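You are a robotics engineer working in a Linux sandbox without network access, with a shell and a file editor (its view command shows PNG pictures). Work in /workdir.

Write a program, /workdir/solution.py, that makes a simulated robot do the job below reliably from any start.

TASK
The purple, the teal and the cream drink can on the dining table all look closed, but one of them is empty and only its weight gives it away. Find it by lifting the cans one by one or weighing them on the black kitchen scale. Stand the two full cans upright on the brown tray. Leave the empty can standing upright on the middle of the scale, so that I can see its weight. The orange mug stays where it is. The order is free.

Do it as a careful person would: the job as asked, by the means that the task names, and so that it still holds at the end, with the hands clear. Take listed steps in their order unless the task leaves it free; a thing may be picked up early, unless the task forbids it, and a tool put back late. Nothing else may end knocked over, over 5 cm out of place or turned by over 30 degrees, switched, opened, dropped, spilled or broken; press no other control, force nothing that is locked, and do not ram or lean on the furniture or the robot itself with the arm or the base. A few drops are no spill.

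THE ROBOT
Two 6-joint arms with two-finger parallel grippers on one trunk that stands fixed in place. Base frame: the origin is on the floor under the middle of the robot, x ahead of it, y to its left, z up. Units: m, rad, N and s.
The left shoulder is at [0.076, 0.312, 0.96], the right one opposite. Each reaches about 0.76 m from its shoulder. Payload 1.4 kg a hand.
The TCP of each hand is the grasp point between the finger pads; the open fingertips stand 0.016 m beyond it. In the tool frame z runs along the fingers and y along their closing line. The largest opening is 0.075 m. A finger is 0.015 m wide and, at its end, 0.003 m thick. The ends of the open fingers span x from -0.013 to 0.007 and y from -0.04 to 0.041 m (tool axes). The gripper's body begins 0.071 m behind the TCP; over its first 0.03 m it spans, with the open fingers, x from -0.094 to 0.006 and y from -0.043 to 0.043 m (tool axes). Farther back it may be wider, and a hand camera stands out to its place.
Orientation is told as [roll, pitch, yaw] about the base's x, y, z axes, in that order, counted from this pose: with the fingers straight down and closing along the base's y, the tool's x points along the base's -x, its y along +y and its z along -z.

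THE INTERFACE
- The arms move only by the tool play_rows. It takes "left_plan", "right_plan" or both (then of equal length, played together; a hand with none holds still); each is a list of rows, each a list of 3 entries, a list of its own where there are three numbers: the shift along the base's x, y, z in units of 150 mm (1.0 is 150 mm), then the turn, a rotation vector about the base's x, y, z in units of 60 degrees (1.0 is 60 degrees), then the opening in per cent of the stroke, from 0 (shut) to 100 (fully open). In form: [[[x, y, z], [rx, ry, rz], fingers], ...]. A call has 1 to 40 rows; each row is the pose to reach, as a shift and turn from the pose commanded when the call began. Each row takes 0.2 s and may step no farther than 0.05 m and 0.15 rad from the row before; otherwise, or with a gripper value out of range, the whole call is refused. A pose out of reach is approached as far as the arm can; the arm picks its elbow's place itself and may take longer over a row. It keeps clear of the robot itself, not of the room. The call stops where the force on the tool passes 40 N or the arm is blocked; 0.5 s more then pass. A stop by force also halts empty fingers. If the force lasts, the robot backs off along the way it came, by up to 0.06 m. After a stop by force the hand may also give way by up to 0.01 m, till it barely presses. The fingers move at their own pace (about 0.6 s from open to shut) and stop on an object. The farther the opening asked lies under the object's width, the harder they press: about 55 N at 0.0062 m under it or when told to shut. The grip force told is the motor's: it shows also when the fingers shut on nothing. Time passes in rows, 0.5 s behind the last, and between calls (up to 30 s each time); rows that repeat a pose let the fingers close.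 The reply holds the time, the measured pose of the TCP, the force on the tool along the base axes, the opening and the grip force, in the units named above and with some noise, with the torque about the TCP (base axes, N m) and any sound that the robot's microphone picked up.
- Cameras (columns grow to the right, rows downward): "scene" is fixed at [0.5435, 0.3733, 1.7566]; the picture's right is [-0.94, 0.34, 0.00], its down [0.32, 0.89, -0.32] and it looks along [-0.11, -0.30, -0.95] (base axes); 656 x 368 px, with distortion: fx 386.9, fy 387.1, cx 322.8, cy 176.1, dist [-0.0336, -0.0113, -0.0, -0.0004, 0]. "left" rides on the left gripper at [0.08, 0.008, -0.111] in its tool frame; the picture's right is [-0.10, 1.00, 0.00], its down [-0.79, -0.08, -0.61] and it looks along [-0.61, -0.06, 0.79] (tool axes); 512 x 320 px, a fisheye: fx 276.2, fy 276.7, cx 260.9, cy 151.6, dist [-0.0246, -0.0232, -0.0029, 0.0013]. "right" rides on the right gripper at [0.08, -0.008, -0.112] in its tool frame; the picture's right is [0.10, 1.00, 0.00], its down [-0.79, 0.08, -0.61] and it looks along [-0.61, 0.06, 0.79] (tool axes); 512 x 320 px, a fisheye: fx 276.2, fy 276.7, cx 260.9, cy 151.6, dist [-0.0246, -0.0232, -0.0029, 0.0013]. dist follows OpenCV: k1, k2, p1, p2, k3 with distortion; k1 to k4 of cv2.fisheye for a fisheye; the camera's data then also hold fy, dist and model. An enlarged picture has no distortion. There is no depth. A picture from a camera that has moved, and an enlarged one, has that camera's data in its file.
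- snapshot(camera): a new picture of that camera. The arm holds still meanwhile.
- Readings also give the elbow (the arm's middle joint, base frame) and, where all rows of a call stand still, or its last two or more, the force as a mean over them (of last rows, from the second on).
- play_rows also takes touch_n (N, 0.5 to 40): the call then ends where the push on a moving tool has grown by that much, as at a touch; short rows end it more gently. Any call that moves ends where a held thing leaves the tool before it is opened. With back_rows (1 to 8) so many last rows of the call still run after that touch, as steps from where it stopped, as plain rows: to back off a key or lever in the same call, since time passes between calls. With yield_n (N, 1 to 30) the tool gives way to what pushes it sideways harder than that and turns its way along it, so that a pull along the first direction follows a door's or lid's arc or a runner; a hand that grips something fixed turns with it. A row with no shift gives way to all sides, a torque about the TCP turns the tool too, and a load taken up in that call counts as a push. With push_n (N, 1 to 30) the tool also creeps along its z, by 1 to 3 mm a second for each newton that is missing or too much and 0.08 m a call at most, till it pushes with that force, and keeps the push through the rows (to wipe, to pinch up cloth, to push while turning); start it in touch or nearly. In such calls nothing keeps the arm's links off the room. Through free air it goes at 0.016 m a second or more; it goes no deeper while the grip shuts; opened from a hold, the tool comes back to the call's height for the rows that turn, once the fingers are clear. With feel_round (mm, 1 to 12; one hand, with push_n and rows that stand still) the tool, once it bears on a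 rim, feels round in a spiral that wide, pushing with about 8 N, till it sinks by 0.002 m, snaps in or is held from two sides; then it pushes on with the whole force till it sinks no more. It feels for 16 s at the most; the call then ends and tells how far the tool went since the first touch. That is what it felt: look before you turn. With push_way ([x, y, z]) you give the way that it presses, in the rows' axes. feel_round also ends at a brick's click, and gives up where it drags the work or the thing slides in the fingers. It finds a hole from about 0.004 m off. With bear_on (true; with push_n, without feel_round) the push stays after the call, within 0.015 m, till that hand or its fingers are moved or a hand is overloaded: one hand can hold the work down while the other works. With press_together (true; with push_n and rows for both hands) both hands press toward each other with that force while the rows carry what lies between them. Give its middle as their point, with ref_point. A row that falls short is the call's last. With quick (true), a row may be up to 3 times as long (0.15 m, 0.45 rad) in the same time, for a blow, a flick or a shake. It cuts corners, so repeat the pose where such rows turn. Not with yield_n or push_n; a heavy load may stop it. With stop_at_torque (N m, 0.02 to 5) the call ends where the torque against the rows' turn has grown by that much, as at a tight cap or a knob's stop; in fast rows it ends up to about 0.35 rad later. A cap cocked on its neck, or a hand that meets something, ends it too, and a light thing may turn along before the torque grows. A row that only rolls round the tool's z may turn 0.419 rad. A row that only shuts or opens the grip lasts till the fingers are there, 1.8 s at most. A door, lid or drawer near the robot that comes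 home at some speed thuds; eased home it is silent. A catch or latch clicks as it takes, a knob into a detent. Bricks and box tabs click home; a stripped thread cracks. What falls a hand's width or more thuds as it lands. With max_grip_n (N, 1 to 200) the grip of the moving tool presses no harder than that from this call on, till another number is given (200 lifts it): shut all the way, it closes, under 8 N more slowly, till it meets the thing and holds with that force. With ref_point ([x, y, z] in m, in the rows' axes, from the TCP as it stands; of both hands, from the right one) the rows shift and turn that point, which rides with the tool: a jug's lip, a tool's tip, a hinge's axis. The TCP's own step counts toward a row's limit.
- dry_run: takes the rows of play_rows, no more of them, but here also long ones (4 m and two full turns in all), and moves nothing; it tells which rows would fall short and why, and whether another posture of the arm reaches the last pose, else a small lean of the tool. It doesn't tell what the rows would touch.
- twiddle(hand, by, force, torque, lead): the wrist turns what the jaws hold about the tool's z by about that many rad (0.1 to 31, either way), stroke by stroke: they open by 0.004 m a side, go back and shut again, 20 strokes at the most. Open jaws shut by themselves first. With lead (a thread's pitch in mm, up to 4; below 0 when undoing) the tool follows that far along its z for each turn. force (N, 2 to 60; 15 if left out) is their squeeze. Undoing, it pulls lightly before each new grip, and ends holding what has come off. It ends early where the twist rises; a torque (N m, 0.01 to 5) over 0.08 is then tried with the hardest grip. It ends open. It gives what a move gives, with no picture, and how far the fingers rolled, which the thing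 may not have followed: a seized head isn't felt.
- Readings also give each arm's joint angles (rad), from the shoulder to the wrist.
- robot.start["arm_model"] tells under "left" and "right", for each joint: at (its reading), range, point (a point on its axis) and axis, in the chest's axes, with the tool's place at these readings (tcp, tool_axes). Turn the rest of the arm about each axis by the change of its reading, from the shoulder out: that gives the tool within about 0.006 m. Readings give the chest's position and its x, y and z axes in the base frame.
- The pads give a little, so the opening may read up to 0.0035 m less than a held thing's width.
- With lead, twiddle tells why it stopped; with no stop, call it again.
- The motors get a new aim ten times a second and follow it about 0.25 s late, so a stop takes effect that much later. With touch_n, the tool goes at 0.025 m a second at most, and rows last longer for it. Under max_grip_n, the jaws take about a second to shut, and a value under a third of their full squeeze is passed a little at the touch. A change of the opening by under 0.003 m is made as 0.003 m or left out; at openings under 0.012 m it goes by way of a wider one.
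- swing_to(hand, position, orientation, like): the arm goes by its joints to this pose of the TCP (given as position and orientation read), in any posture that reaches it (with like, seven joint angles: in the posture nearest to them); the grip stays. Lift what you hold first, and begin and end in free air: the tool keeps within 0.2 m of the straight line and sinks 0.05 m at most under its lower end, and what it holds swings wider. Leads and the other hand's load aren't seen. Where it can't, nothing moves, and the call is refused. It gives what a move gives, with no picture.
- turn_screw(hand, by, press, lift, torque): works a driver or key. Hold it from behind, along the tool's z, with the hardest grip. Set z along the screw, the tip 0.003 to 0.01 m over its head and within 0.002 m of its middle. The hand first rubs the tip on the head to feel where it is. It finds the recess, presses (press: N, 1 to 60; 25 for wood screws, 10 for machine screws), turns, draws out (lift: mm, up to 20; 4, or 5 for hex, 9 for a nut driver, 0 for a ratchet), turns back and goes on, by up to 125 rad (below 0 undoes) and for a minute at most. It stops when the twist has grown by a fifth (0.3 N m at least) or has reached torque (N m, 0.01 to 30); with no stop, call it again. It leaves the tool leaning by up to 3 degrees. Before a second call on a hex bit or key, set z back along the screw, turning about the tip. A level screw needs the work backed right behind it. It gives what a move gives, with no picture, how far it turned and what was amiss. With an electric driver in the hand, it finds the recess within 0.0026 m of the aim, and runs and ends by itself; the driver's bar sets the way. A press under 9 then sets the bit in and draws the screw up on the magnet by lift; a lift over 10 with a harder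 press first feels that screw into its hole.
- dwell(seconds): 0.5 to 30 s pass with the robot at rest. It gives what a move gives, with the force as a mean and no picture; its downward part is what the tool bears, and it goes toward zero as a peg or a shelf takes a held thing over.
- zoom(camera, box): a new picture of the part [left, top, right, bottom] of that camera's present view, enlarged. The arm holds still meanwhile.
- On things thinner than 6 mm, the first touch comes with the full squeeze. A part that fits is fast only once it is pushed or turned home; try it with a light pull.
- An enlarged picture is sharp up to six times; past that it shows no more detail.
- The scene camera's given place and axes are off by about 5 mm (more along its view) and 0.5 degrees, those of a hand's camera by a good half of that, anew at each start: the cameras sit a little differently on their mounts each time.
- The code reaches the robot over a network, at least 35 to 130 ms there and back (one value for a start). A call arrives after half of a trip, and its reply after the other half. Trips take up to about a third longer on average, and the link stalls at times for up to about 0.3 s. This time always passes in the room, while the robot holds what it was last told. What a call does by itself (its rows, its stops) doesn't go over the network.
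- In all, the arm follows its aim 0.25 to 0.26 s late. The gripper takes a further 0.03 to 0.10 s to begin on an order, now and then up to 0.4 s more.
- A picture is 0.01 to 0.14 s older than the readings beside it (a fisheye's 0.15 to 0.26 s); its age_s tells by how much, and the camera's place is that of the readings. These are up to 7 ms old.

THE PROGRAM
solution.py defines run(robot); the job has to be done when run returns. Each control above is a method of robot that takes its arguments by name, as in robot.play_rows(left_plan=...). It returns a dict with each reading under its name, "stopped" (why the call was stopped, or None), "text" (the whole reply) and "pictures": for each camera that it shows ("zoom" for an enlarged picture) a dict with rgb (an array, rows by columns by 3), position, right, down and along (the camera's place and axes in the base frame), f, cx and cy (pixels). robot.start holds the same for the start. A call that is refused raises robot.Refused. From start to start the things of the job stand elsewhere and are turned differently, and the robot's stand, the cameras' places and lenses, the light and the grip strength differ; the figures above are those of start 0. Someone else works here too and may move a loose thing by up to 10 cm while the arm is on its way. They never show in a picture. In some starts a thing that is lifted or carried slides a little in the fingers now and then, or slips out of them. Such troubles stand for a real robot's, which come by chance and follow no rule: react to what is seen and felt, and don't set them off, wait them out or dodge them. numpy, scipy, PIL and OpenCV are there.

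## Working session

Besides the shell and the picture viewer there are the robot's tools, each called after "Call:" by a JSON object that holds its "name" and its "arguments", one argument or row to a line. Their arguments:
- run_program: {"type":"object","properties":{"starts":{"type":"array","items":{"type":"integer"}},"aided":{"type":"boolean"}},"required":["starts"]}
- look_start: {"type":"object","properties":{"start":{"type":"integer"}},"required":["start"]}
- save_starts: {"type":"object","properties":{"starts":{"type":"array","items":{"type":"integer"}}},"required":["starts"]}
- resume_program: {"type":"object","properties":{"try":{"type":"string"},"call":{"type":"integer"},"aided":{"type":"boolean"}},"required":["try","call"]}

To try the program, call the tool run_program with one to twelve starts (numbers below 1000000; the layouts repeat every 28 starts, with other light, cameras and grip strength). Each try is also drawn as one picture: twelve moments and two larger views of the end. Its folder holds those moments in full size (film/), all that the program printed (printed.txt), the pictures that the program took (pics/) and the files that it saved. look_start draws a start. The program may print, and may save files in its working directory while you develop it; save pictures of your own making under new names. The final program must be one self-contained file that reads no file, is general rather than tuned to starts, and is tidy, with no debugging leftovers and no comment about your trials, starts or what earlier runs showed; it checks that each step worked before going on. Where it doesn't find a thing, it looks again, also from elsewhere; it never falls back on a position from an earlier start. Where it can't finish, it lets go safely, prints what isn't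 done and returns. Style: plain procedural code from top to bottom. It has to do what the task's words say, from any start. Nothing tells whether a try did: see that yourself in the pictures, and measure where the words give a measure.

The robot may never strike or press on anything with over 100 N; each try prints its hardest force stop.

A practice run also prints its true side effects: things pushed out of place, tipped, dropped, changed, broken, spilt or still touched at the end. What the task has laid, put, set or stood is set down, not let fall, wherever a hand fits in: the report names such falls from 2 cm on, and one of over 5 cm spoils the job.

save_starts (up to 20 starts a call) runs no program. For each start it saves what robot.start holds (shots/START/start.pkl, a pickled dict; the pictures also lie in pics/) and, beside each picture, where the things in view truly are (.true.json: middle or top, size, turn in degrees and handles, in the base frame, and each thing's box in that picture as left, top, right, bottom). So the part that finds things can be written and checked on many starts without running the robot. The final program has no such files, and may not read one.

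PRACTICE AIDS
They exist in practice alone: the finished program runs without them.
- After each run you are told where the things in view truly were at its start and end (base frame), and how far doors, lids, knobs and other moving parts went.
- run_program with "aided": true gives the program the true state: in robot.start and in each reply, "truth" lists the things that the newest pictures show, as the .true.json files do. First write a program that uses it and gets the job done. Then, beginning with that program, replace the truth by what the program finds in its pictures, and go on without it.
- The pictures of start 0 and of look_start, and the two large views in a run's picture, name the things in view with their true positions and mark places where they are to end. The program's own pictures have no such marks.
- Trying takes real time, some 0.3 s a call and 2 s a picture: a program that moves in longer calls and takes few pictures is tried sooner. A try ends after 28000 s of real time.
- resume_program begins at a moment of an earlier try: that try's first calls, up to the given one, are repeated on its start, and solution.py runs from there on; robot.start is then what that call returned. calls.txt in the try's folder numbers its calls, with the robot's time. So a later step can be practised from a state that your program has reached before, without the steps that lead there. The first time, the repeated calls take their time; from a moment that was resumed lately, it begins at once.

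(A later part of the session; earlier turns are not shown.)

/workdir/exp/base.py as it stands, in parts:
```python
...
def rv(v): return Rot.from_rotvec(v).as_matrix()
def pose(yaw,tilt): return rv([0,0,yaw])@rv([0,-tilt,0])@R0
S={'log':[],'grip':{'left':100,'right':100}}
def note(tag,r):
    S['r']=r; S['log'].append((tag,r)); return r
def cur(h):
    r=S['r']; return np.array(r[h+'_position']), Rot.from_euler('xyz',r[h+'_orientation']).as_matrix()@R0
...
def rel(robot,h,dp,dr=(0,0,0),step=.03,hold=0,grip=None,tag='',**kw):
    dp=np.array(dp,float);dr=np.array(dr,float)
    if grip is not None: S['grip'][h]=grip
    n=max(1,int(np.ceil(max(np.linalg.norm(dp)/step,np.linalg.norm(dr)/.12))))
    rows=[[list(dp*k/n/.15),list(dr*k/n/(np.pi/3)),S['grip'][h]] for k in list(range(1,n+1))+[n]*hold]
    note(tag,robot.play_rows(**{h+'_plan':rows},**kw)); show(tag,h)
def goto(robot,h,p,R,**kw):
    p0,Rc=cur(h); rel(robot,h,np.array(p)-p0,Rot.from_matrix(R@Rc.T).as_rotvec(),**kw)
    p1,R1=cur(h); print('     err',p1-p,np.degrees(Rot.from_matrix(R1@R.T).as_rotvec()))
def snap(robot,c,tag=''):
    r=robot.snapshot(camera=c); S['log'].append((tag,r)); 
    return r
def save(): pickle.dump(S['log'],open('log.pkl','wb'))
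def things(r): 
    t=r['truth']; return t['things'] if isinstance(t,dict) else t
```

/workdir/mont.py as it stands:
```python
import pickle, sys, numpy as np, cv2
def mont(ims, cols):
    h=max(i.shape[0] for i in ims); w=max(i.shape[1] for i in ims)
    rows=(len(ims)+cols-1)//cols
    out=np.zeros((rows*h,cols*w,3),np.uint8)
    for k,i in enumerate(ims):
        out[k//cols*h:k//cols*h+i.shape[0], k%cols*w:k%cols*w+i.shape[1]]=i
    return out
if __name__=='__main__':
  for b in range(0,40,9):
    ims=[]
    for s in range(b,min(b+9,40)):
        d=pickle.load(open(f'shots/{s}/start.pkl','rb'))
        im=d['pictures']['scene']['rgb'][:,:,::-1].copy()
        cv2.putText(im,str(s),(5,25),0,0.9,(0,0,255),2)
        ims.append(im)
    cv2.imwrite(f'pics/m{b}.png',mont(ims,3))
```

```bash
cd /workdir; ls -R runs/003_start0 | head -70; head -c 5500 runs/003_start0/printed.txt | cut -c1-420; cat runs/003_start0/calls.txt | head -5 | cut -c1-300
```

```text
runs/003_start0:
calls.txt
film
film.png
log.pkl
pics
printed.txt
solution.py

runs/003_start0/film:
00_0s.png
01_3s.png
02_3s.png
03_8s.png
04_8s.png
05_9s.png
06_9s.png
07_15s.png
08_15s.png
09_20s.png
10_20s.png
11_24s.png

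runs/003_start0/pics:
000_left.json
000_left.png
000_right.json
000_right.png
000_scene.json
000_scene.png
002_scene.json
002_scene.png
003_zoom.json
003_zoom.png
004_zoom.json
004_zoom.png
006_right.json
006_right.png
008_right.json
008_right.png
011_right.json
011_right.png
012_zoom.json
012_zoom.png
013_scene.json
013_scene.png
[{'name': 'drink can', 'centre': [0.44, 0.163, 0.808], 'size': [0.066, 0.066, 0.122], 'yaw': 156.0, 'tilt': 0, 'foot_top_z': [0.747, 0.869]}, {'name': 'amenity tray', 'centre': [0.648, 0.211, 0.758], 'size': [0.24, 0.14, 0.022], 'yaw': 153.0, 'tilt': 0, 'foot_top_z': [0.747, 0.769]}, {'name': 'drink can', 'centre': [0.445, -0.126, 0.808], 'size': [0.066, 0.066, 0.122], 'yaw': 49.0, 'tilt': 0, 'foot_top_z': [0.747, 0.
park t 3.0 [0.246, -0.4192, 0.9976] [-0.009, -0.292, -0.501] F [-2.5, 2.2, -2.4] T [-0.03, 0.06, -0.07] w 0.0749 0.1 None []
     err [-0.004   0.0008 -0.0024] [-0.2128  0.6388 -0.2077]
time_s: 3.0
left_position: [0.2501, 0.4785, 1.0122]
left_orientation: [0.012, 0.002, 0.0]
left_force: [0.3, 0.7, 0.5]
left_wrist_torque: [0.01, 0.02, 0.0]
left_grip_width: 0.0749
left_gripper_force: 0.0
left_joint angles: [-0.644, 0.084, 0.0, 1.611, 1.44, 1.581, -0.646]
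left_elbow: [0.094, 0.3248, 1.223]
right_position: [0.246, -0.4192, 0.9976]
right_orientation: [-0.009, -0.292, -0.501]
right_force: [-2.5, 2.2, -2.4]
right_wrist_torque: [-0.03, 0.06, -0.07]
right_grip_width: 0.0749
right_gripper_force: 0.1
right_joint angles: [-0.565, -0.295, 0.0, 1.995, 1.15, 1.562, -0.061]
right_elbow: [0.0122, -0.27, 1.213]
right joints allow a turn about the tool's z of: [2.269, -2.094]
chest position: [0.0001, 0.0002, 0.9601]
chest axes: [[1.0, 0.0, 0.0], [0.0, 1.0, 0.0], [0.0, 0.0, 1.0]]
taken
3.72 times; it has an f, cx and cy of its own {'position': array([0.5435, 0.3733, 1.7566]), 'right': array([-0.9396,  0.3423,  0.    ]), 'down': array([ 0.3239,  0.8889, -0.324 ]), 'along': array([-0.1109, -0.3044, -0.9461]), 'f': 1437.9, 'cx': 618.1, 'cy': 228.0, 'age_s': 0.023, 'rgb': (373, 656, 3)}
{'position': array([0.5435, 0.3733, 1.7566]), 'right': array([-0.9396,  0.3423,  0.    ]), 'down': array([ 0.3239,  0.8889, -0.324 ]), 'along': array([-0.1109, -0.3044, -0.9461]), 'f': 623.5, 'cx': 365.0, 'cy': 155.5, 'age_s': 0.034, 'rgb': (373, 656, 3)}
high t 6.8 [0.3245, -0.0367, 0.9689] [0.01, -0.782, 0.783] F [-3.3, -3.1, -2.3] T [-0.06, 0.01, -0.12] w 0.0749 0.1 None []
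     err [ 0.0009 -0.0061 -0.001 ] [ 0.1475  0.4253 -0.3471]
pre12 t 8.1 [0.3281, -0.0259, 0.9263] [0.004, -0.803, 0.805] F [2.8, 1.1, 2.1] T [-0.01, 0.14, -0.02] w 0.0749 0.1 None []
     err [0.0045 0.0047 0.0064] [ 0.8357 -0.5869  0.6724]
pre8 t 9.2 [0.3398, -0.0116, 0.8879] [-0.004, -0.778, 0.801] F [-2.8, -5.0, 0.9] T [-0.1, 0.1, 0.0] w 0.0749 0.0 None []
     err [-0.0036 -0.0012 -0.0037] [-0.4171  0.1792  0.1183]
{'position': array([ 0.2507, -0.1134,  0.9109]), 'right': array([-0.7617,  0.644 , -0.0713]), 'down': array([0.0337, 0.1493, 0.9882]), 'along': array([ 0.6471,  0.7503, -0.1354]), 'f': 435.4, 'cx': 258.0, 'cy': 212.9, 'age_s': 0.164, 'rgb': (512, 512, 3)}
side+ t 10.2 [0.3391, -0.011, 0.8881] [-0.005, -0.778, 0.804] F [-1.0, -3.2, 0.3] T [0.01, 0.04, 0.06] w 0.0749 0.1 None []
side+ t 11.1 [0.3371, -0.0091, 0.8873] [-0.005, -0.777, 0.806] F [-1.9, -3.4, 0.1] T [-0.05, 0.04, 0.09] w 0.0749 0.0 None []
side+ t 11.9 [0.3358, -0.0078, 0.8876] [-0.005, -0.777, 0.806] F [-1.9, -3.9, 0.3] T [-0.04, 0.04, 0.08] w 0.0749 0.0 None []
side- t 12.7 [0.3367, -0.0086, 0.8877] [-0.005, -0.777, 0.803] F [-1.3, -1.5, -1.3] T [-0.03, 0.03, -0.02] w 0.0749 0.0 None []
side- t 13.5 [0.3374, -0.0091, 0.8874] [-0.006, -0.777, 0.801] F [-2.1, -0.5, 0.0] T [-0.01, 0.03, -0.03] w 0.0749 0.1 None []
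side- t 14.3 [0.3388, -0.0106, 0.8873] [-0.007, -0.777, 0.8] F [-1.7, 0.0, 0.2] T [-0.01, 0.02, -0.04] w 0.0749 0.0 None []
side- t 15.3 [0.3406, -0.0121, 0.8876] [-0.009, -0.777, 0.8] F [-1.5, -0.3, 0.3] T [-0.02, -0.01, -0.08] w 0.0749 0.0 None []
side- t 16.1 [0.3422, -0.0132, 0.8879] [-0.009, -0.779, 0.8] F [-3.8, -0.9, -2.2] T [0.09, -0.04, -0.1] w 0.0749 0.1 None []
side- t 16.9 [0.3438, -0.0149, 0.8876] [-0.009, -0.776, 0.798] F [-2.0, -0.3, 0.1] T [0.0, 0.02, -0.06] w 0.0749 0.0 None []
up t 17.9 [0.3438, -0.0147, 0.8878] [-0.009, -0.778, 0.798] F [-1.9, -0.9, -2.6] T [0.02, -0.04, -0.04] w 0.0749 0.0 None []
up t 18.7 [0.3442, -0.0145, 0.8887] [-0.009, -0.778, 0.798] F [-0.3, 0.4, -1.9] T [0.03, -0.05, -0.04] w 0.0749 0.0 None []
up t 19.5 [0.3443, -0.0148, 0.889] [-0.008, -0.773, 0.797] F [-3.0, -1.8, -3.1] T [0.05, -0.09, -0.05] w 0.0749 0.0 None []
up t 20.4 [0.3447, -0.0153, 0.89] [-0.008, -0.771, 0.797] F [-2.3, 0.4, -3.8] T [0.05, -0.07, -0.11] w 0.0749 0.0 None []
down t 21.2 [0.3446, -0.0151, 0.8899] [-0.008, -0.771, 0.797] F [0.3, 0.0, 1.5] T [-0.11, 0.04, -0.02] w 0.0749 0.1 None []
down t 22.0 [0.345, -0.0148, 0.8903] [-0.008, -0.773, 0.797] F [0.2, 1.0, 0.5] T [-0.07, 0.01, -0.05] w 0.0749 0.0 None []
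down t 22.8 [0.3458, -0.0141, 0.891] [-0.009, -0.779, 0.798] F [-0.4, 0.5, 1.1] T [-0.03, 0.07, -0.08] w 0.0749 0.1 None []
down t 23.6 [0.347, -0.0131, 0.8919] [-0.009, -0.787, 0.797] F [0.4, 1.5, 1.3] T [-0.09, 0.06, -0.06] w 0.0749 0.0 None []
1 3.0 s play_rows
2 3.1 s snapshot
3 3.2 s zoom
4 3.3 s zoom
5 6.8 s play_rows
```

View /workdir/runs/003_start0/film.png

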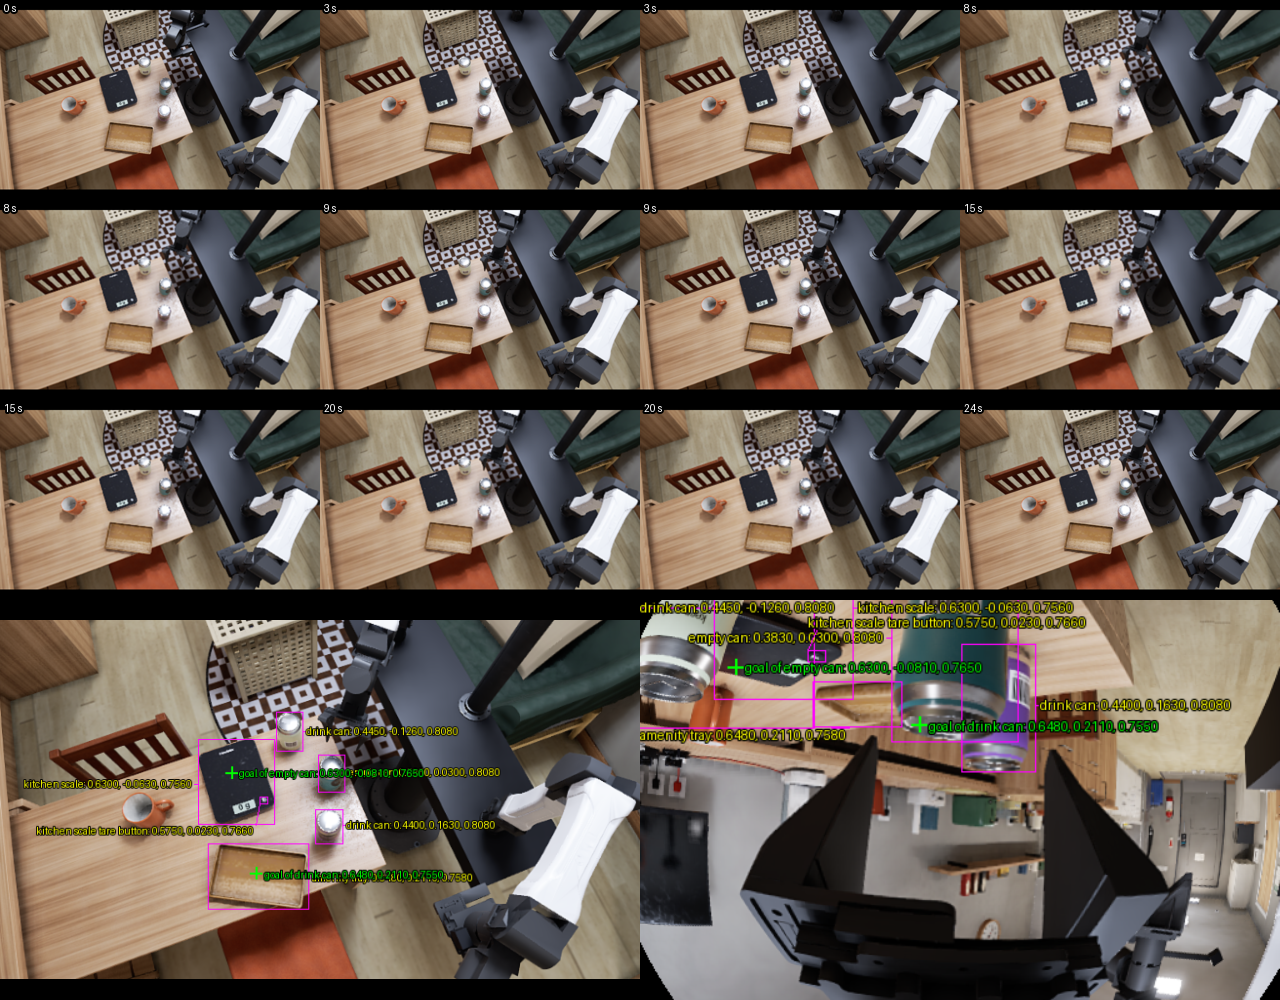

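```bash
cd /workdir; python3 -c "
from mont import mont
import cv2
ims=[cv2.imread('runs/003_start0/pics/'+n+'.png') for n in ['003_zoom','004_zoom','006_right','008_right','011_right','012_zoom']]
ims=ims[:2]+[i[::-1,::-1] for i in ims[2:]]
ims[-1]=cv2.resize(ims[-1],(373,373))
cv2.imwrite('pics/a.png',mont(ims,2))"
```

```text
(no output)
```

View /workdir/pics/a.png

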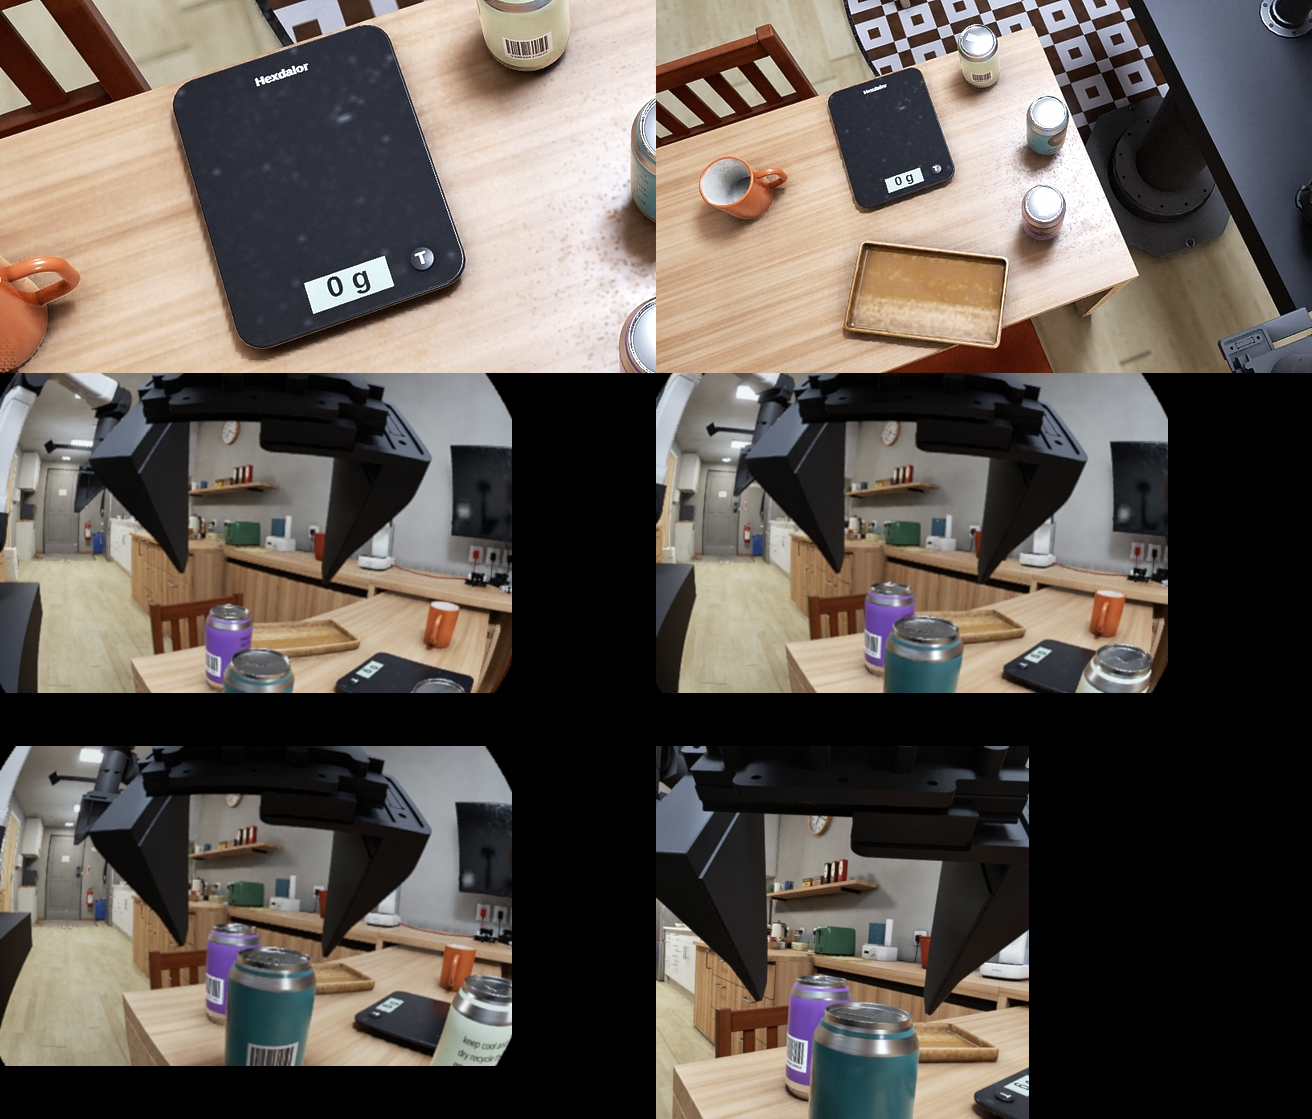

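```bash
cd /workdir; cat > viz.py <<'E'
import numpy as np, cv2, pickle
from mont import mont
def project(c,P):
    d=np.asarray(P,float)-c['position']; x,y,z=d@c['right'],d@c['down'],d@c['along']
    fy=c.get('fy',c['f']); m=c.get('model')
    if m=='fisheye':
        r=np.hypot(x,y); th=np.arctan2(r,z); k=c['dist']; s=th*(1+k[0]*th**2+k[1]*th**4+k[2]*th**6+k[3]*th**8)/np.maximum(r,1e-9); u,v=x*s,y*s
    else:
        u,v=x/z,y/z
        if m=='radial':
            k=c['dist']; r2=u*u+v*v; s=1+k[0]*r2+k[1]*r2**2+k[4]*r2**3
            u,v=u*s+2*k[2]*u*v+k[3]*(r2+2*u*u), v*s+k[2]*(r2+2*v*v)+2*k[3]*u*v
    return np.stack([c['cx']+c['f']*u,c['cy']+fy*v],-1)
def line(im,c,P,col,k=1):
    cv2.polylines(im,[np.round(((project(c,P)+.5)*k-.5)*16).astype(np.int32)],False,col,1,cv2.LINE_AA,4)
def ring(xy,r,z): 
    a=np.linspace(0,2*np.pi,60); return np.c_[xy[0]+r*np.cos(a),xy[1]+r*np.sin(a),np.full(60,z)]
def rect(c,yaw,a,b,z):
    u=np.array([np.cos(yaw),np.sin(yaw)]);v=np.array([-u[1],u[0]]); K=[np.array(c[:2])+i*a*u+j*b*v for i,j in((1,1),(1,-1),(-1,-1),(-1,1),(1,1))]
    P=np.concatenate([np.linspace(K[i],K[i+1],12) for i in range(4)]); return np.c_[P,np.full(len(P),z)]
def draw_truth(c,T,k=1):
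    im=cv2.resize(c['rgb'][:,:,::-1],None,fx=k,fy=k,interpolation=cv2.INTER_CUBIC)
    for x in T:
        if x['name'].endswith(' can'):
            z0,z1=x['foot_top_z']
            for r,z in((.033,z0+.008),(.033,z1-.015),(.027,z1)): line(im,c,ring(x['centre'],r,z),(0,255,0),k)
        elif x['name'] in('amenity tray','kitchen scale'):
            line(im,c,rect(x['centre'],np.radians(x['yaw']),x['size'][0]/2,x['size'][1]/2,x['foot_top_z'][1]),(0,255,0),k)
    return im
E
python3 - <<'E'
from viz import *
L=pickle.load(open('runs/003_start0/log.pkl','rb')); T=L[0][1]['truth']
ims=[]
for tag,r in L:
    for n,c in r.get('pictures',{}).items():
        if n=='right' and tag in('start','pre12','pre8') or (n=='left' and tag=='start'): ims.append(draw_truth(c,T,1.5)[::-1,::-1])
cv2.imwrite('pics/a.png',mont(ims,2))
E
```

```text
(no output)
```

View /workdir/pics/a.png

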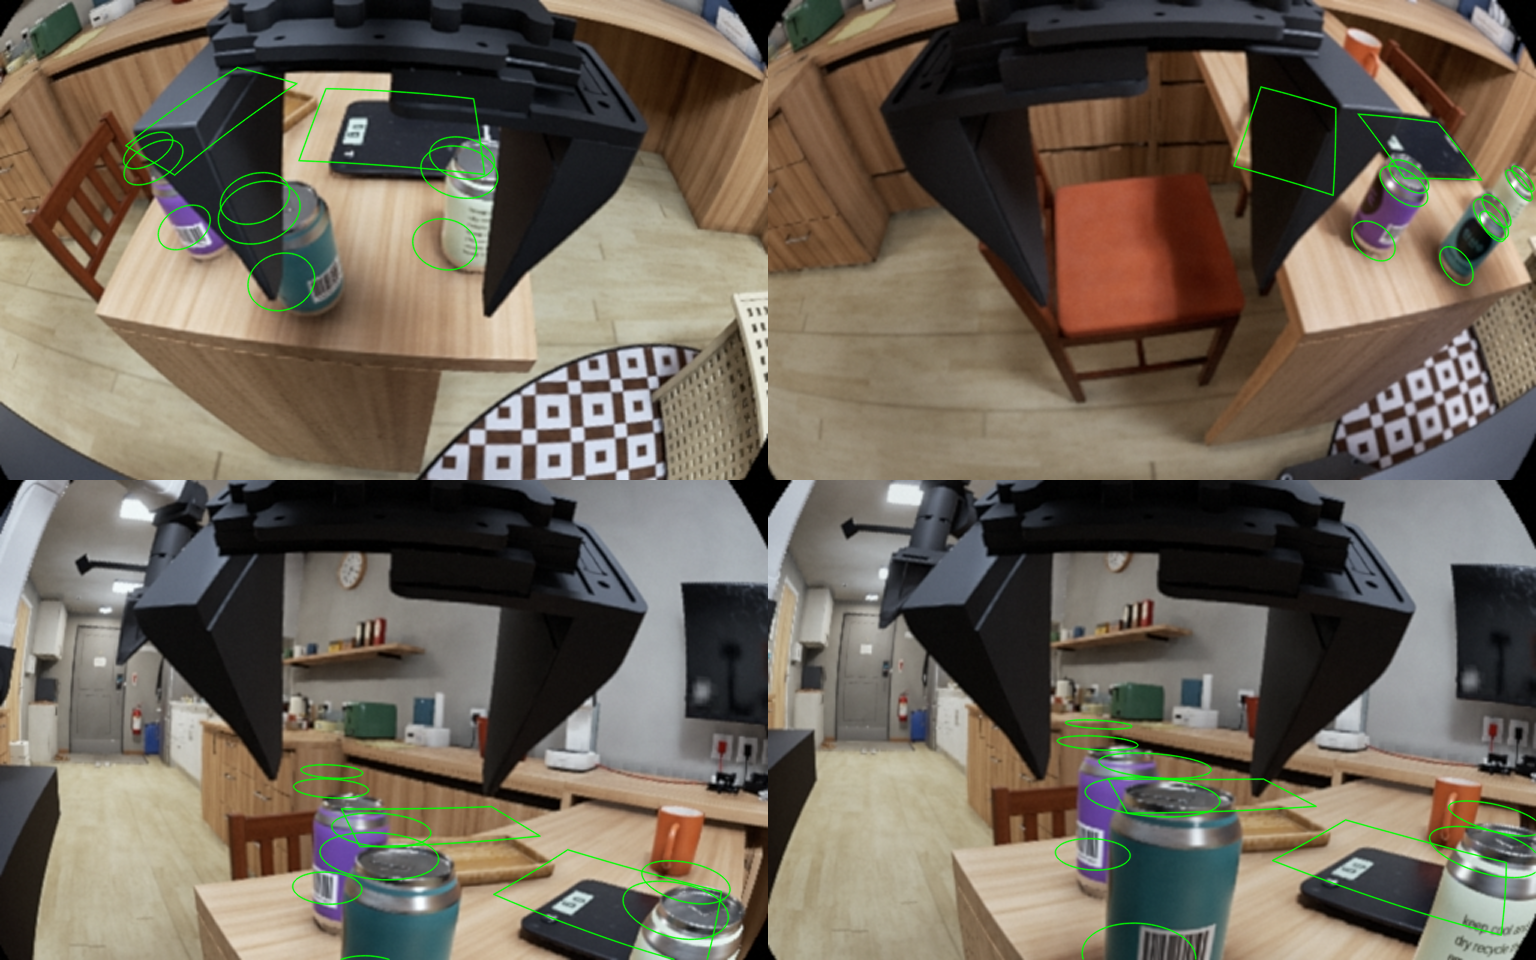

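```bash
cd /workdir; cat > exp/e2.py <<'E'
from_viz=None
def project(c,P):
    d=np.asarray(P,float)-c['position']; x,y,z=d@c['right'],d@c['down'],d@c['along']
    return np.stack([c['cx']+c['f']*x/z,c['cy']+c['f']*y/z],-1)
def zoom_at(robot,P,half,tag):
    u,v=project(robot.start['pictures']['scene'],P)
    r=robot.zoom(camera='scene',box=[int(max(0,u-half*1.7)),int(max(0,v-half)),int(min(656,u+half*1.7)),int(min(368,v+half))]); S['log'].append((tag,r))
def run(robot):
    note('start',robot.start)
    try:
        T=things(robot.start)
        h='left'
        goto(robot,'right',[.2,-.5,1.0],pose(-.8,0.3),tag='park')
        for x in T:
            if x['name'].endswith(' can'): zoom_at(robot,x['centre'],30,'can')
            if x['name']=='amenity tray': zoom_at(robot,x['centre'],45,'tray')
        goto(robot,h,[.45,.3,1.05],pose(0,1.0),tag='a')
        R=pose(-.3,np.pi/2)
        goto(robot,h,[.62,.08,1.03],R,tag='flat'); zoom_at(robot,[.5,.1,1.03],80,'top')
        goto(robot,h,[.62,.08,1.03],R@rv([0,0,np.pi/2]),tag='side'); zoom_at(robot,[.5,.1,1.03],80,'side')
        goto(robot,h,[.62,.08,1.03],R,tag='flat')
        goto(robot,h,[.62,.08,1.03],R@rv([0,0,-np.pi/2]),tag='side'); zoom_at(robot,[.5,.1,1.03],80,'side')
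        for yaw,r,tilt in((-1.1,.2,45),(-.4,.2,45),(-.4,.25,60),(-.4,.3,60),(-.4,.2,30),(-.4,.25,45),(-.4,.35,70)):
            p0,Rc=cur(h); p=np.r_[BASE[h]+r*np.array([np.cos(yaw),np.sin(yaw)]),.84]; R=pose(yaw,np.radians(tilt))
            o=robot.dry_run(left_plan=[[list((p-p0)/.15),list(Rot.from_matrix(R@Rc.T).as_rotvec()/(np.pi/3)),100]])
            print(yaw,r,tilt,{k:v for k,v in o.items() if k not in('truth',)})
    finally: save()
E
cat exp/base.py exp/e2.py > solution.py
```

```text
(no output)
```

Call:
{"name": "run_program", "arguments": {
  "starts": [2],
  "aided": true
}}

```text
start 2: the program ran to its end; ended at 19 s after 20 calls; force stops 0; side effects: none; picture: runs/004_start2/film.png
truly, at the start (base frame, m): drink can middle [0.438, 0.14, 0.808], turned -50.0 degrees; amenity tray middle [0.685, 0.1, 0.758], turned 16.0 degrees; drink can middle [0.471, -0.103, 0.808], turned 12.0 degrees; empty can middle [0.422, 0.007, 0.808], turned 130.0 degrees; kitchen scale pan top [0.63, -0.181, 0.765], turned 180.0 degrees; kitchen scale tare button middle [0.575, -0.077, 0.766], slid to -0.0 (shut 0.0, open 0.002)
truly, at the end (base frame, m): drink can middle [0.438, 0.14, 0.808], turned -50.0 degrees; amenity tray middle [0.685, 0.1, 0.758], turned 16.0 degrees; drink can middle [0.471, -0.103, 0.808], turned 12.0 degrees; empty can middle [0.422, 0.007, 0.808], turned 130.0 degrees; kitchen scale pan top [0.63, -0.181, 0.765], turned 180.0 degrees; kitchen scale tare button middle [0.575, -0.077, 0.766], slid to -0.0 (shut 0.0, open 0.002); kitchen scale middle [0.63, -0.163, 0.756], turned 180.0 degrees; mug middle [0.861, -0.143, 0.793], turned 180.0 degrees
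truly, parts that move: kitchen scale tare button slides from 0 (shut) to 2 (open) mm: -0 at the start, -0 to -0 on the way, -0 at the end
-1.583, 0.0, 1.278] F [4.1, -1.2, 0.9] T [0.11, 0.07, -0.11] w 0.0749 0.1 None []
     err [-0.0012  0.0005  0.0123] [-0.2042 -0.6687  0.4127]
-1.1 0.2 45 {'stopped': None, 'text': "left hand would fall short: row 1 (row 1: the arm would meet the robot's body; short by 0.14 m and 0.576 rad; no clear posture reaches the last pose from here)", 'left hand would fall short': "row 1 (row 1: the arm would meet the robot's body; short by 0.14 m and 0.576 rad; no clear posture reaches the last pose from here)", 'pictures': {}}
-0.4 0.2 45 {'stopped': None, 'text': "left hand would fall short: row 1 (row 1: the arm would meet the robot's body; short by 0.059 m and 0.227 rad; no clear posture reaches the last pose from here; it does with the tool turned by [-0.052, 0.227, -0.122] rad about the base axes)", 'left hand would fall short': "row 1 (row 1: the arm would meet the robot's body; short by 0.059 m and 0.227 rad; no clear posture reaches the last pose from here; it does with the tool turned by [-0.052, 0.227, -0.122] rad about the base axes)", 'pictures': {}}
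-0.4 0.25 60 {'stopped': None, 'text': 'left hand would fall short: row 1 (row 1: joint 3 at its end (1 is at the shoulder); short by 0.04 m and 0.157 rad; no clear posture reaches the last pose from here; it does with the tool turned by [-0.244, 0.105, -0.454] rad about the base axes)', 'left hand would fall short': 'row 1 (row 1: joint 3 at its end (1 is at the shoulder); short by 0.04 m and 0.157 rad; no clear posture reaches the last pose from here; it does with the tool turned by [-0.244, 0.105, -0.454] rad about the base axes)', 'pictures': {}}
-0.4 0.3 60 {'stopped': None, 'text': 'every row is in reach', 'every row is in reach': '', 'pictures': {}}
-0.4 0.2 30 {'stopped': None, 'text': 'every row is in reach', 'every row is in reach': '', 'pictures': {}}
-0.4 0.25 45 {'stopped': None, 'text': "left hand would fall short: row 1 (row 1: the arm would meet the robot's body; short by 0.028 m and 0.122 rad; no clear posture reaches the last pose from here; it does with the tool turned by [-0.052, 0.227, -0.122] rad about the base axes)", 'left hand would fall short': "row 1 (row 1: the arm would meet the robot's body; short by 0.028 m and 0.122 rad; no clear posture reaches the last pose from here; it does with the tool turned by [-0.052, 0.227, -0.122] rad about the base axes)", 'pictures': {}}
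-0.4 0.35 70 {'stopped': None, 'text': 'every row is in reach', 'every row is in reach': '', 'pictures': {}}
```

```bash
cd /workdir; python3 - <<'E'
from viz import *
from scipy.spatial.transform import Rotation as Rot
L=pickle.load(open('runs/004_start2/log.pkl','rb'))
R0=np.diag([-1.,1,-1])
ims=[];ims2=[]
for tag,r in L:
    if 'zoom' not in r.get('pictures',{}): continue
    c=r['pictures']['zoom']
    if tag in('top','side'):
        if 'left_position' in r: last=r
        else: last=prev
    if tag in('can','tray'): ims2.append(c['rgb'][:,:,::-1])
prev=None
for tag,r in L:
    if 'left_position' in r: prev=r
    if 'zoom' in r.get('pictures',{}) and tag in('top','side'):
        c=r['pictures']['zoom']; p=np.array(prev['left_position']); R=Rot.from_euler('xyz',prev['left_orientation']).as_matrix()@R0
        zz,aa=np.meshgrid(np.arange(-.33,.05,.0005),np.arange(-.16,.14,.0005))
        ax=1 if tag=='top' else 0
        P=p+zz[...,None]*R[:,2]+aa[...,None]*R[:,ax]
        uv=project(c,P).astype(np.float32)
        im=cv2.remap(c['rgb'][:,:,::-1],uv[...,0],uv[...,1],cv2.INTER_CUBIC); im=(255*(im/255.)**.6).astype(np.uint8)
        for z in np.arange(-.3,.051,.05): x=int((z+.33)/.0005); cv2.line(im,(x,0),(x,600),(0,255,0),1); cv2.putText(im,'%.2f'%z,(x,15),0,.5,(0,0,255))
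        for a in np.arange(-.15,.11,.05): y=int((a+.16)/.0005); cv2.line(im,(0,y),(760,y),(0,255,0),1); cv2.putText(im,'%.2f'%a,(0,y),0,.5,(0,0,255))
        ims.append(im)
cv2.imwrite('pics/a.png',mont(ims[:2],2)); cv2.imwrite('pics/b.png',mont(ims2,2))
E
```

```text
Traceback (most recent call last):
  File "<stdin>", line 11, in <module>
NameError: name 'prev' is not defined
```

View /workdir/pics/a.png

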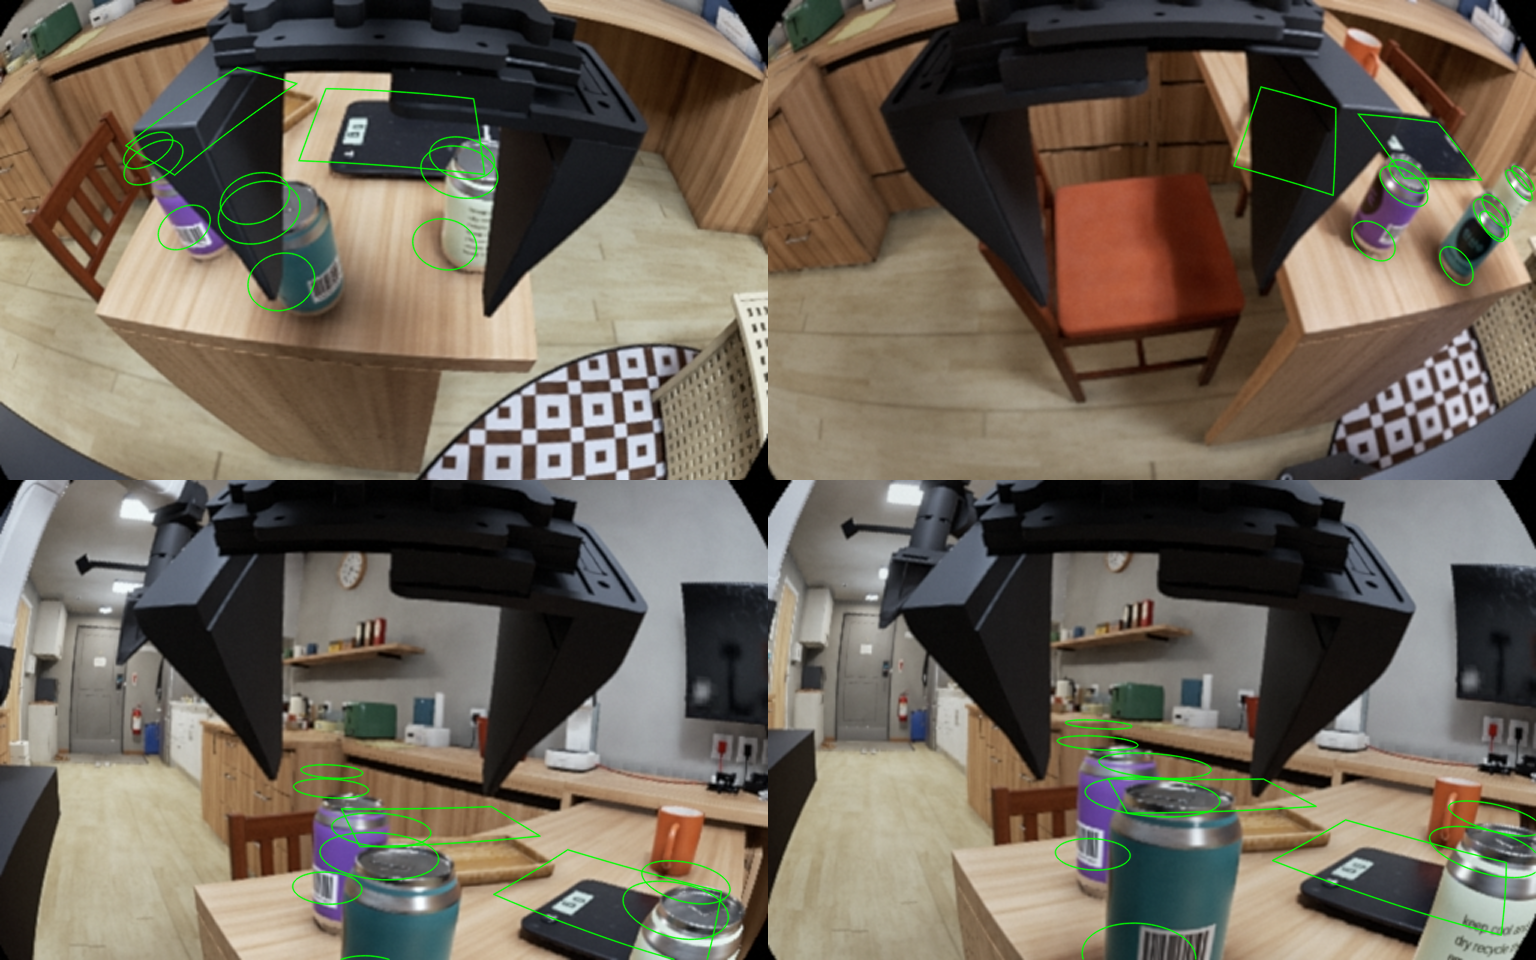

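View /workdir/pics/b.png

```text
The path /workdir/pics/b.png does not exist. Please provide a valid path.
```

```bash
cd /workdir; python3 - <<'E'
from viz import *
from scipy.spatial.transform import Rotation as Rot
L=pickle.load(open('runs/004_start2/log.pkl','rb'))
R0=np.diag([-1.,1,-1])
ims=[];ims2=[]
prev=None
for tag,r in L:
    if 'left_position' in r: prev=r
    if tag in('can','tray'): ims2.append(r['pictures']['zoom']['rgb'][:,:,::-1])
    if 'zoom' in r.get('pictures',{}) and tag in('top','side'):
        c=r['pictures']['zoom']; p=np.array(prev['left_position']); R=Rot.from_euler('xyz',prev['left_orientation']).as_matrix()@R0
        zz,aa=np.meshgrid(np.arange(-.33,.05,.0005),np.arange(-.16,.14,.0005))
        ax=1 if tag=='top' else 0
        P=p+zz[...,None]*R[:,2]+aa[...,None]*R[:,ax]
        uv=project(c,P).astype(np.float32)
        im=cv2.remap(c['rgb'][:,:,::-1].copy(),uv[...,0].copy(),uv[...,1].copy(),cv2.INTER_CUBIC); im=(255*(im/255.)**.6).astype(np.uint8)
        for z in np.arange(-.3,.051,.05): x=int((z+.33)/.0005); cv2.line(im,(x,0),(x,600),(0,255,0),1); cv2.putText(im,'%.2f'%z,(x,15),0,.5,(0,0,255))
        for a in np.arange(-.15,.11,.05): y=int((a+.16)/.0005); cv2.line(im,(0,y),(760,y),(0,255,0),1); cv2.putText(im,'%.2f'%a,(0,y),0,.5,(0,0,255))
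        ims.append(im)
cv2.imwrite('pics/c.png',mont(ims[:2],2)); cv2.imwrite('pics/b.png',mont(ims2,2)); print('ok')
E
```

```text
ok
```

View /workdir/pics/c.png

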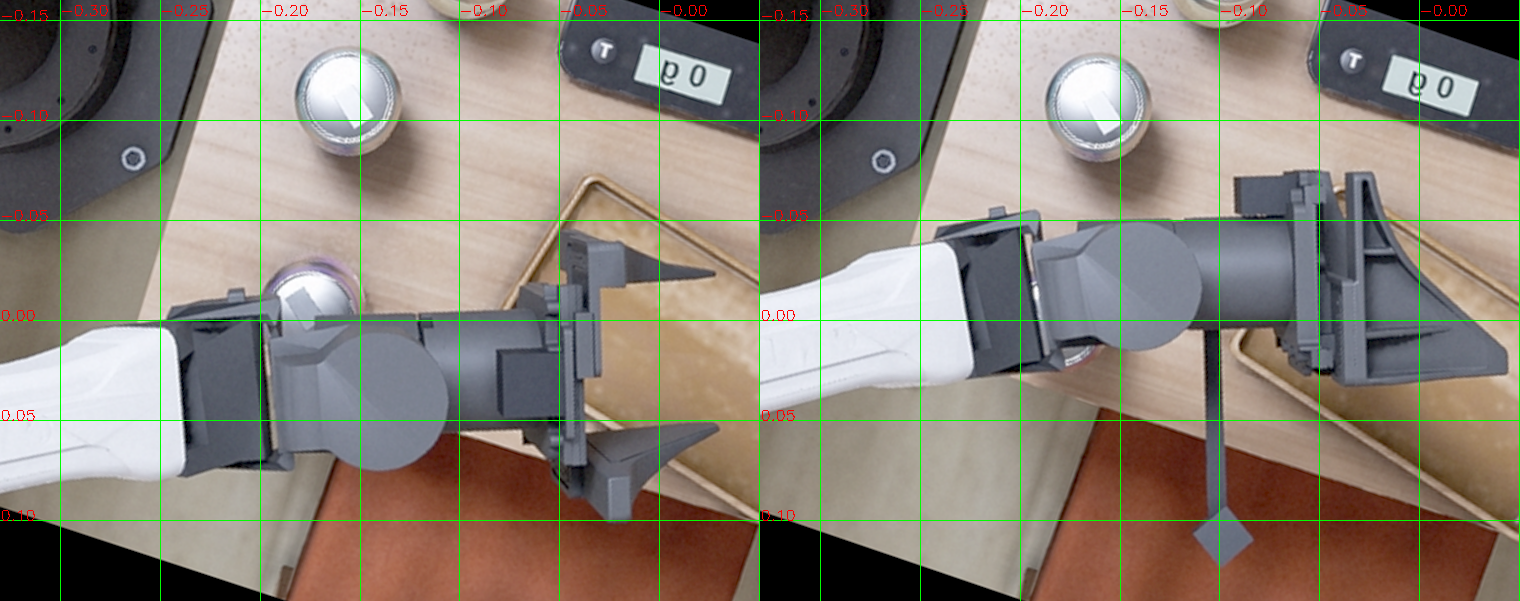

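View /workdir/pics/b.png

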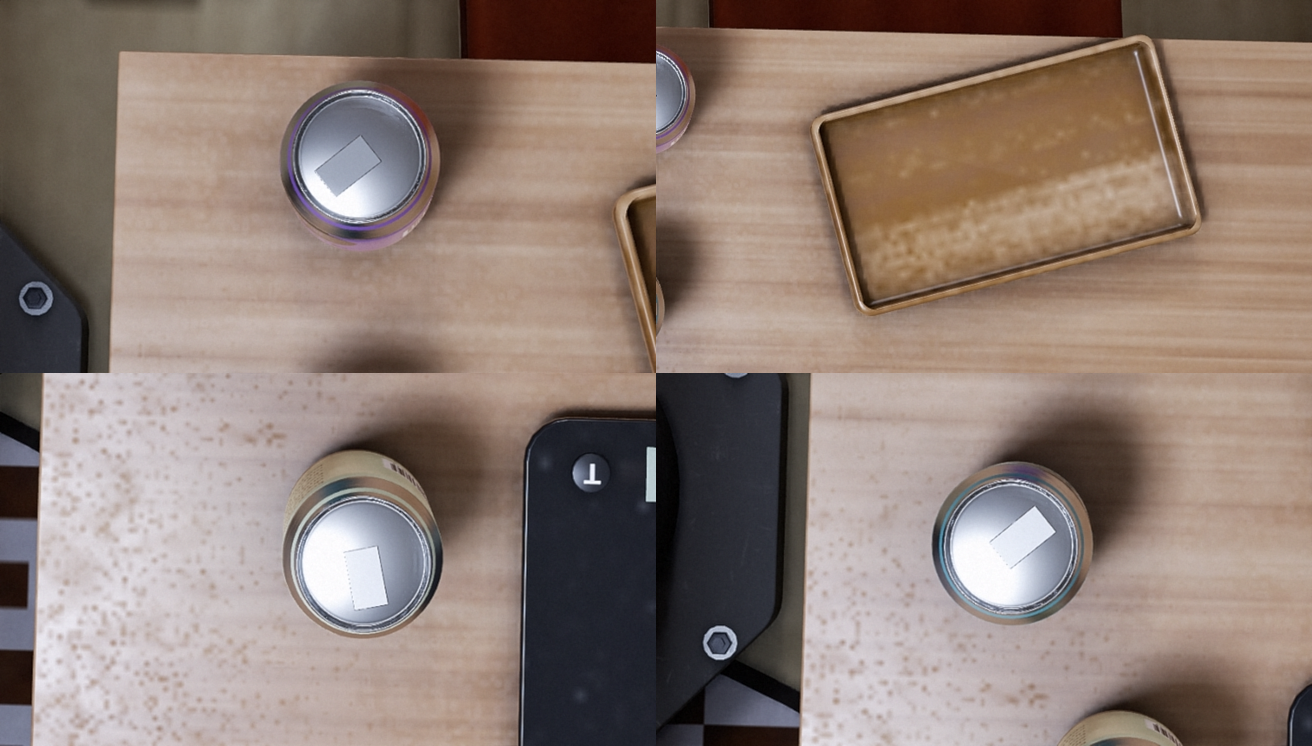

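```bash
cd /workdir; cat > exp/e3.py <<'E'
def project(c,P):
    d=np.asarray(P,float)-c['position']; x,y,z=d@c['right'],d@c['down'],d@c['along']
    return np.stack([c['cx']+c['f']*x/z,c['cy']+c['f']*y/z],-1)
def zoom_on(robot,P,tag):
    uv=project(robot.start['pictures']['scene'],P); lo=np.maximum(uv.min(0),0); hi=np.minimum(uv.max(0),[656,368])
    r=robot.zoom(camera='scene',box=[int(lo[0]),int(lo[1]),int(hi[0]),int(hi[1])]); S['log'].append((tag,r)); return r
def box(x0,x1,y0,y1,z0=.747,z1=.87): return [[x,y,z] for x in(x0,x1) for y in(y0,y1) for z in(z0,z1)]
def run(robot):
    note('start',robot.start)
    rng=np.random.default_rng(int(robot.start['pictures']['scene']['f']*10))
    PARK={'left':([.22,.52,1.02],pose(.9,.3)),'right':([.22,-.52,1.02],pose(-.9,.3))}
    try:
        for h in PARK: goto(robot,h,*PARK[h],tag='park',step=.045)
        r=snap(robot,'scene','scene'); T=things(r)
        zoom_on(robot,box(.26,.56,-.28,.32),'cans')
        zoom_on(robot,box(.42,.9,-.28,.32,z1=.77),'far')
        cans=sorted([np.array(x['centre']) for x in T if x['name'].endswith(' can')],key=lambda c:-c[1])
        for h,ids in(('left',(0,1,2)),('right',(2,1,0))):
            for k in ids:
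                can=cans[k]; d=can[:2]-BASE[h]; D=np.linalg.norm(d); yaw=np.arctan2(d[1],d[0])
                if D>.62: continue
                tilt=rng.uniform(28 if D<.55 else 40,32 if D<.33 else 45 if D<.4 else 62)
                R=pose(yaw,np.radians(tilt)); z=.915+max(0,tilt-45)*.0012
                p=np.r_[can[:2]-.05*d/D,z]
                goto(robot,h,p+[0,0,.05],R,tag='high',step=.045); goto(robot,h,p,R,tag='look',hold=1); snap(robot,h,f'look {h} {k}')
                rel(robot,h,[0,0,.06])
            goto(robot,h,*PARK[h],tag='park',step=.045)
    finally: save()
E
cat exp/base.py exp/e3.py > solution.py
```

```text
(no output)
```

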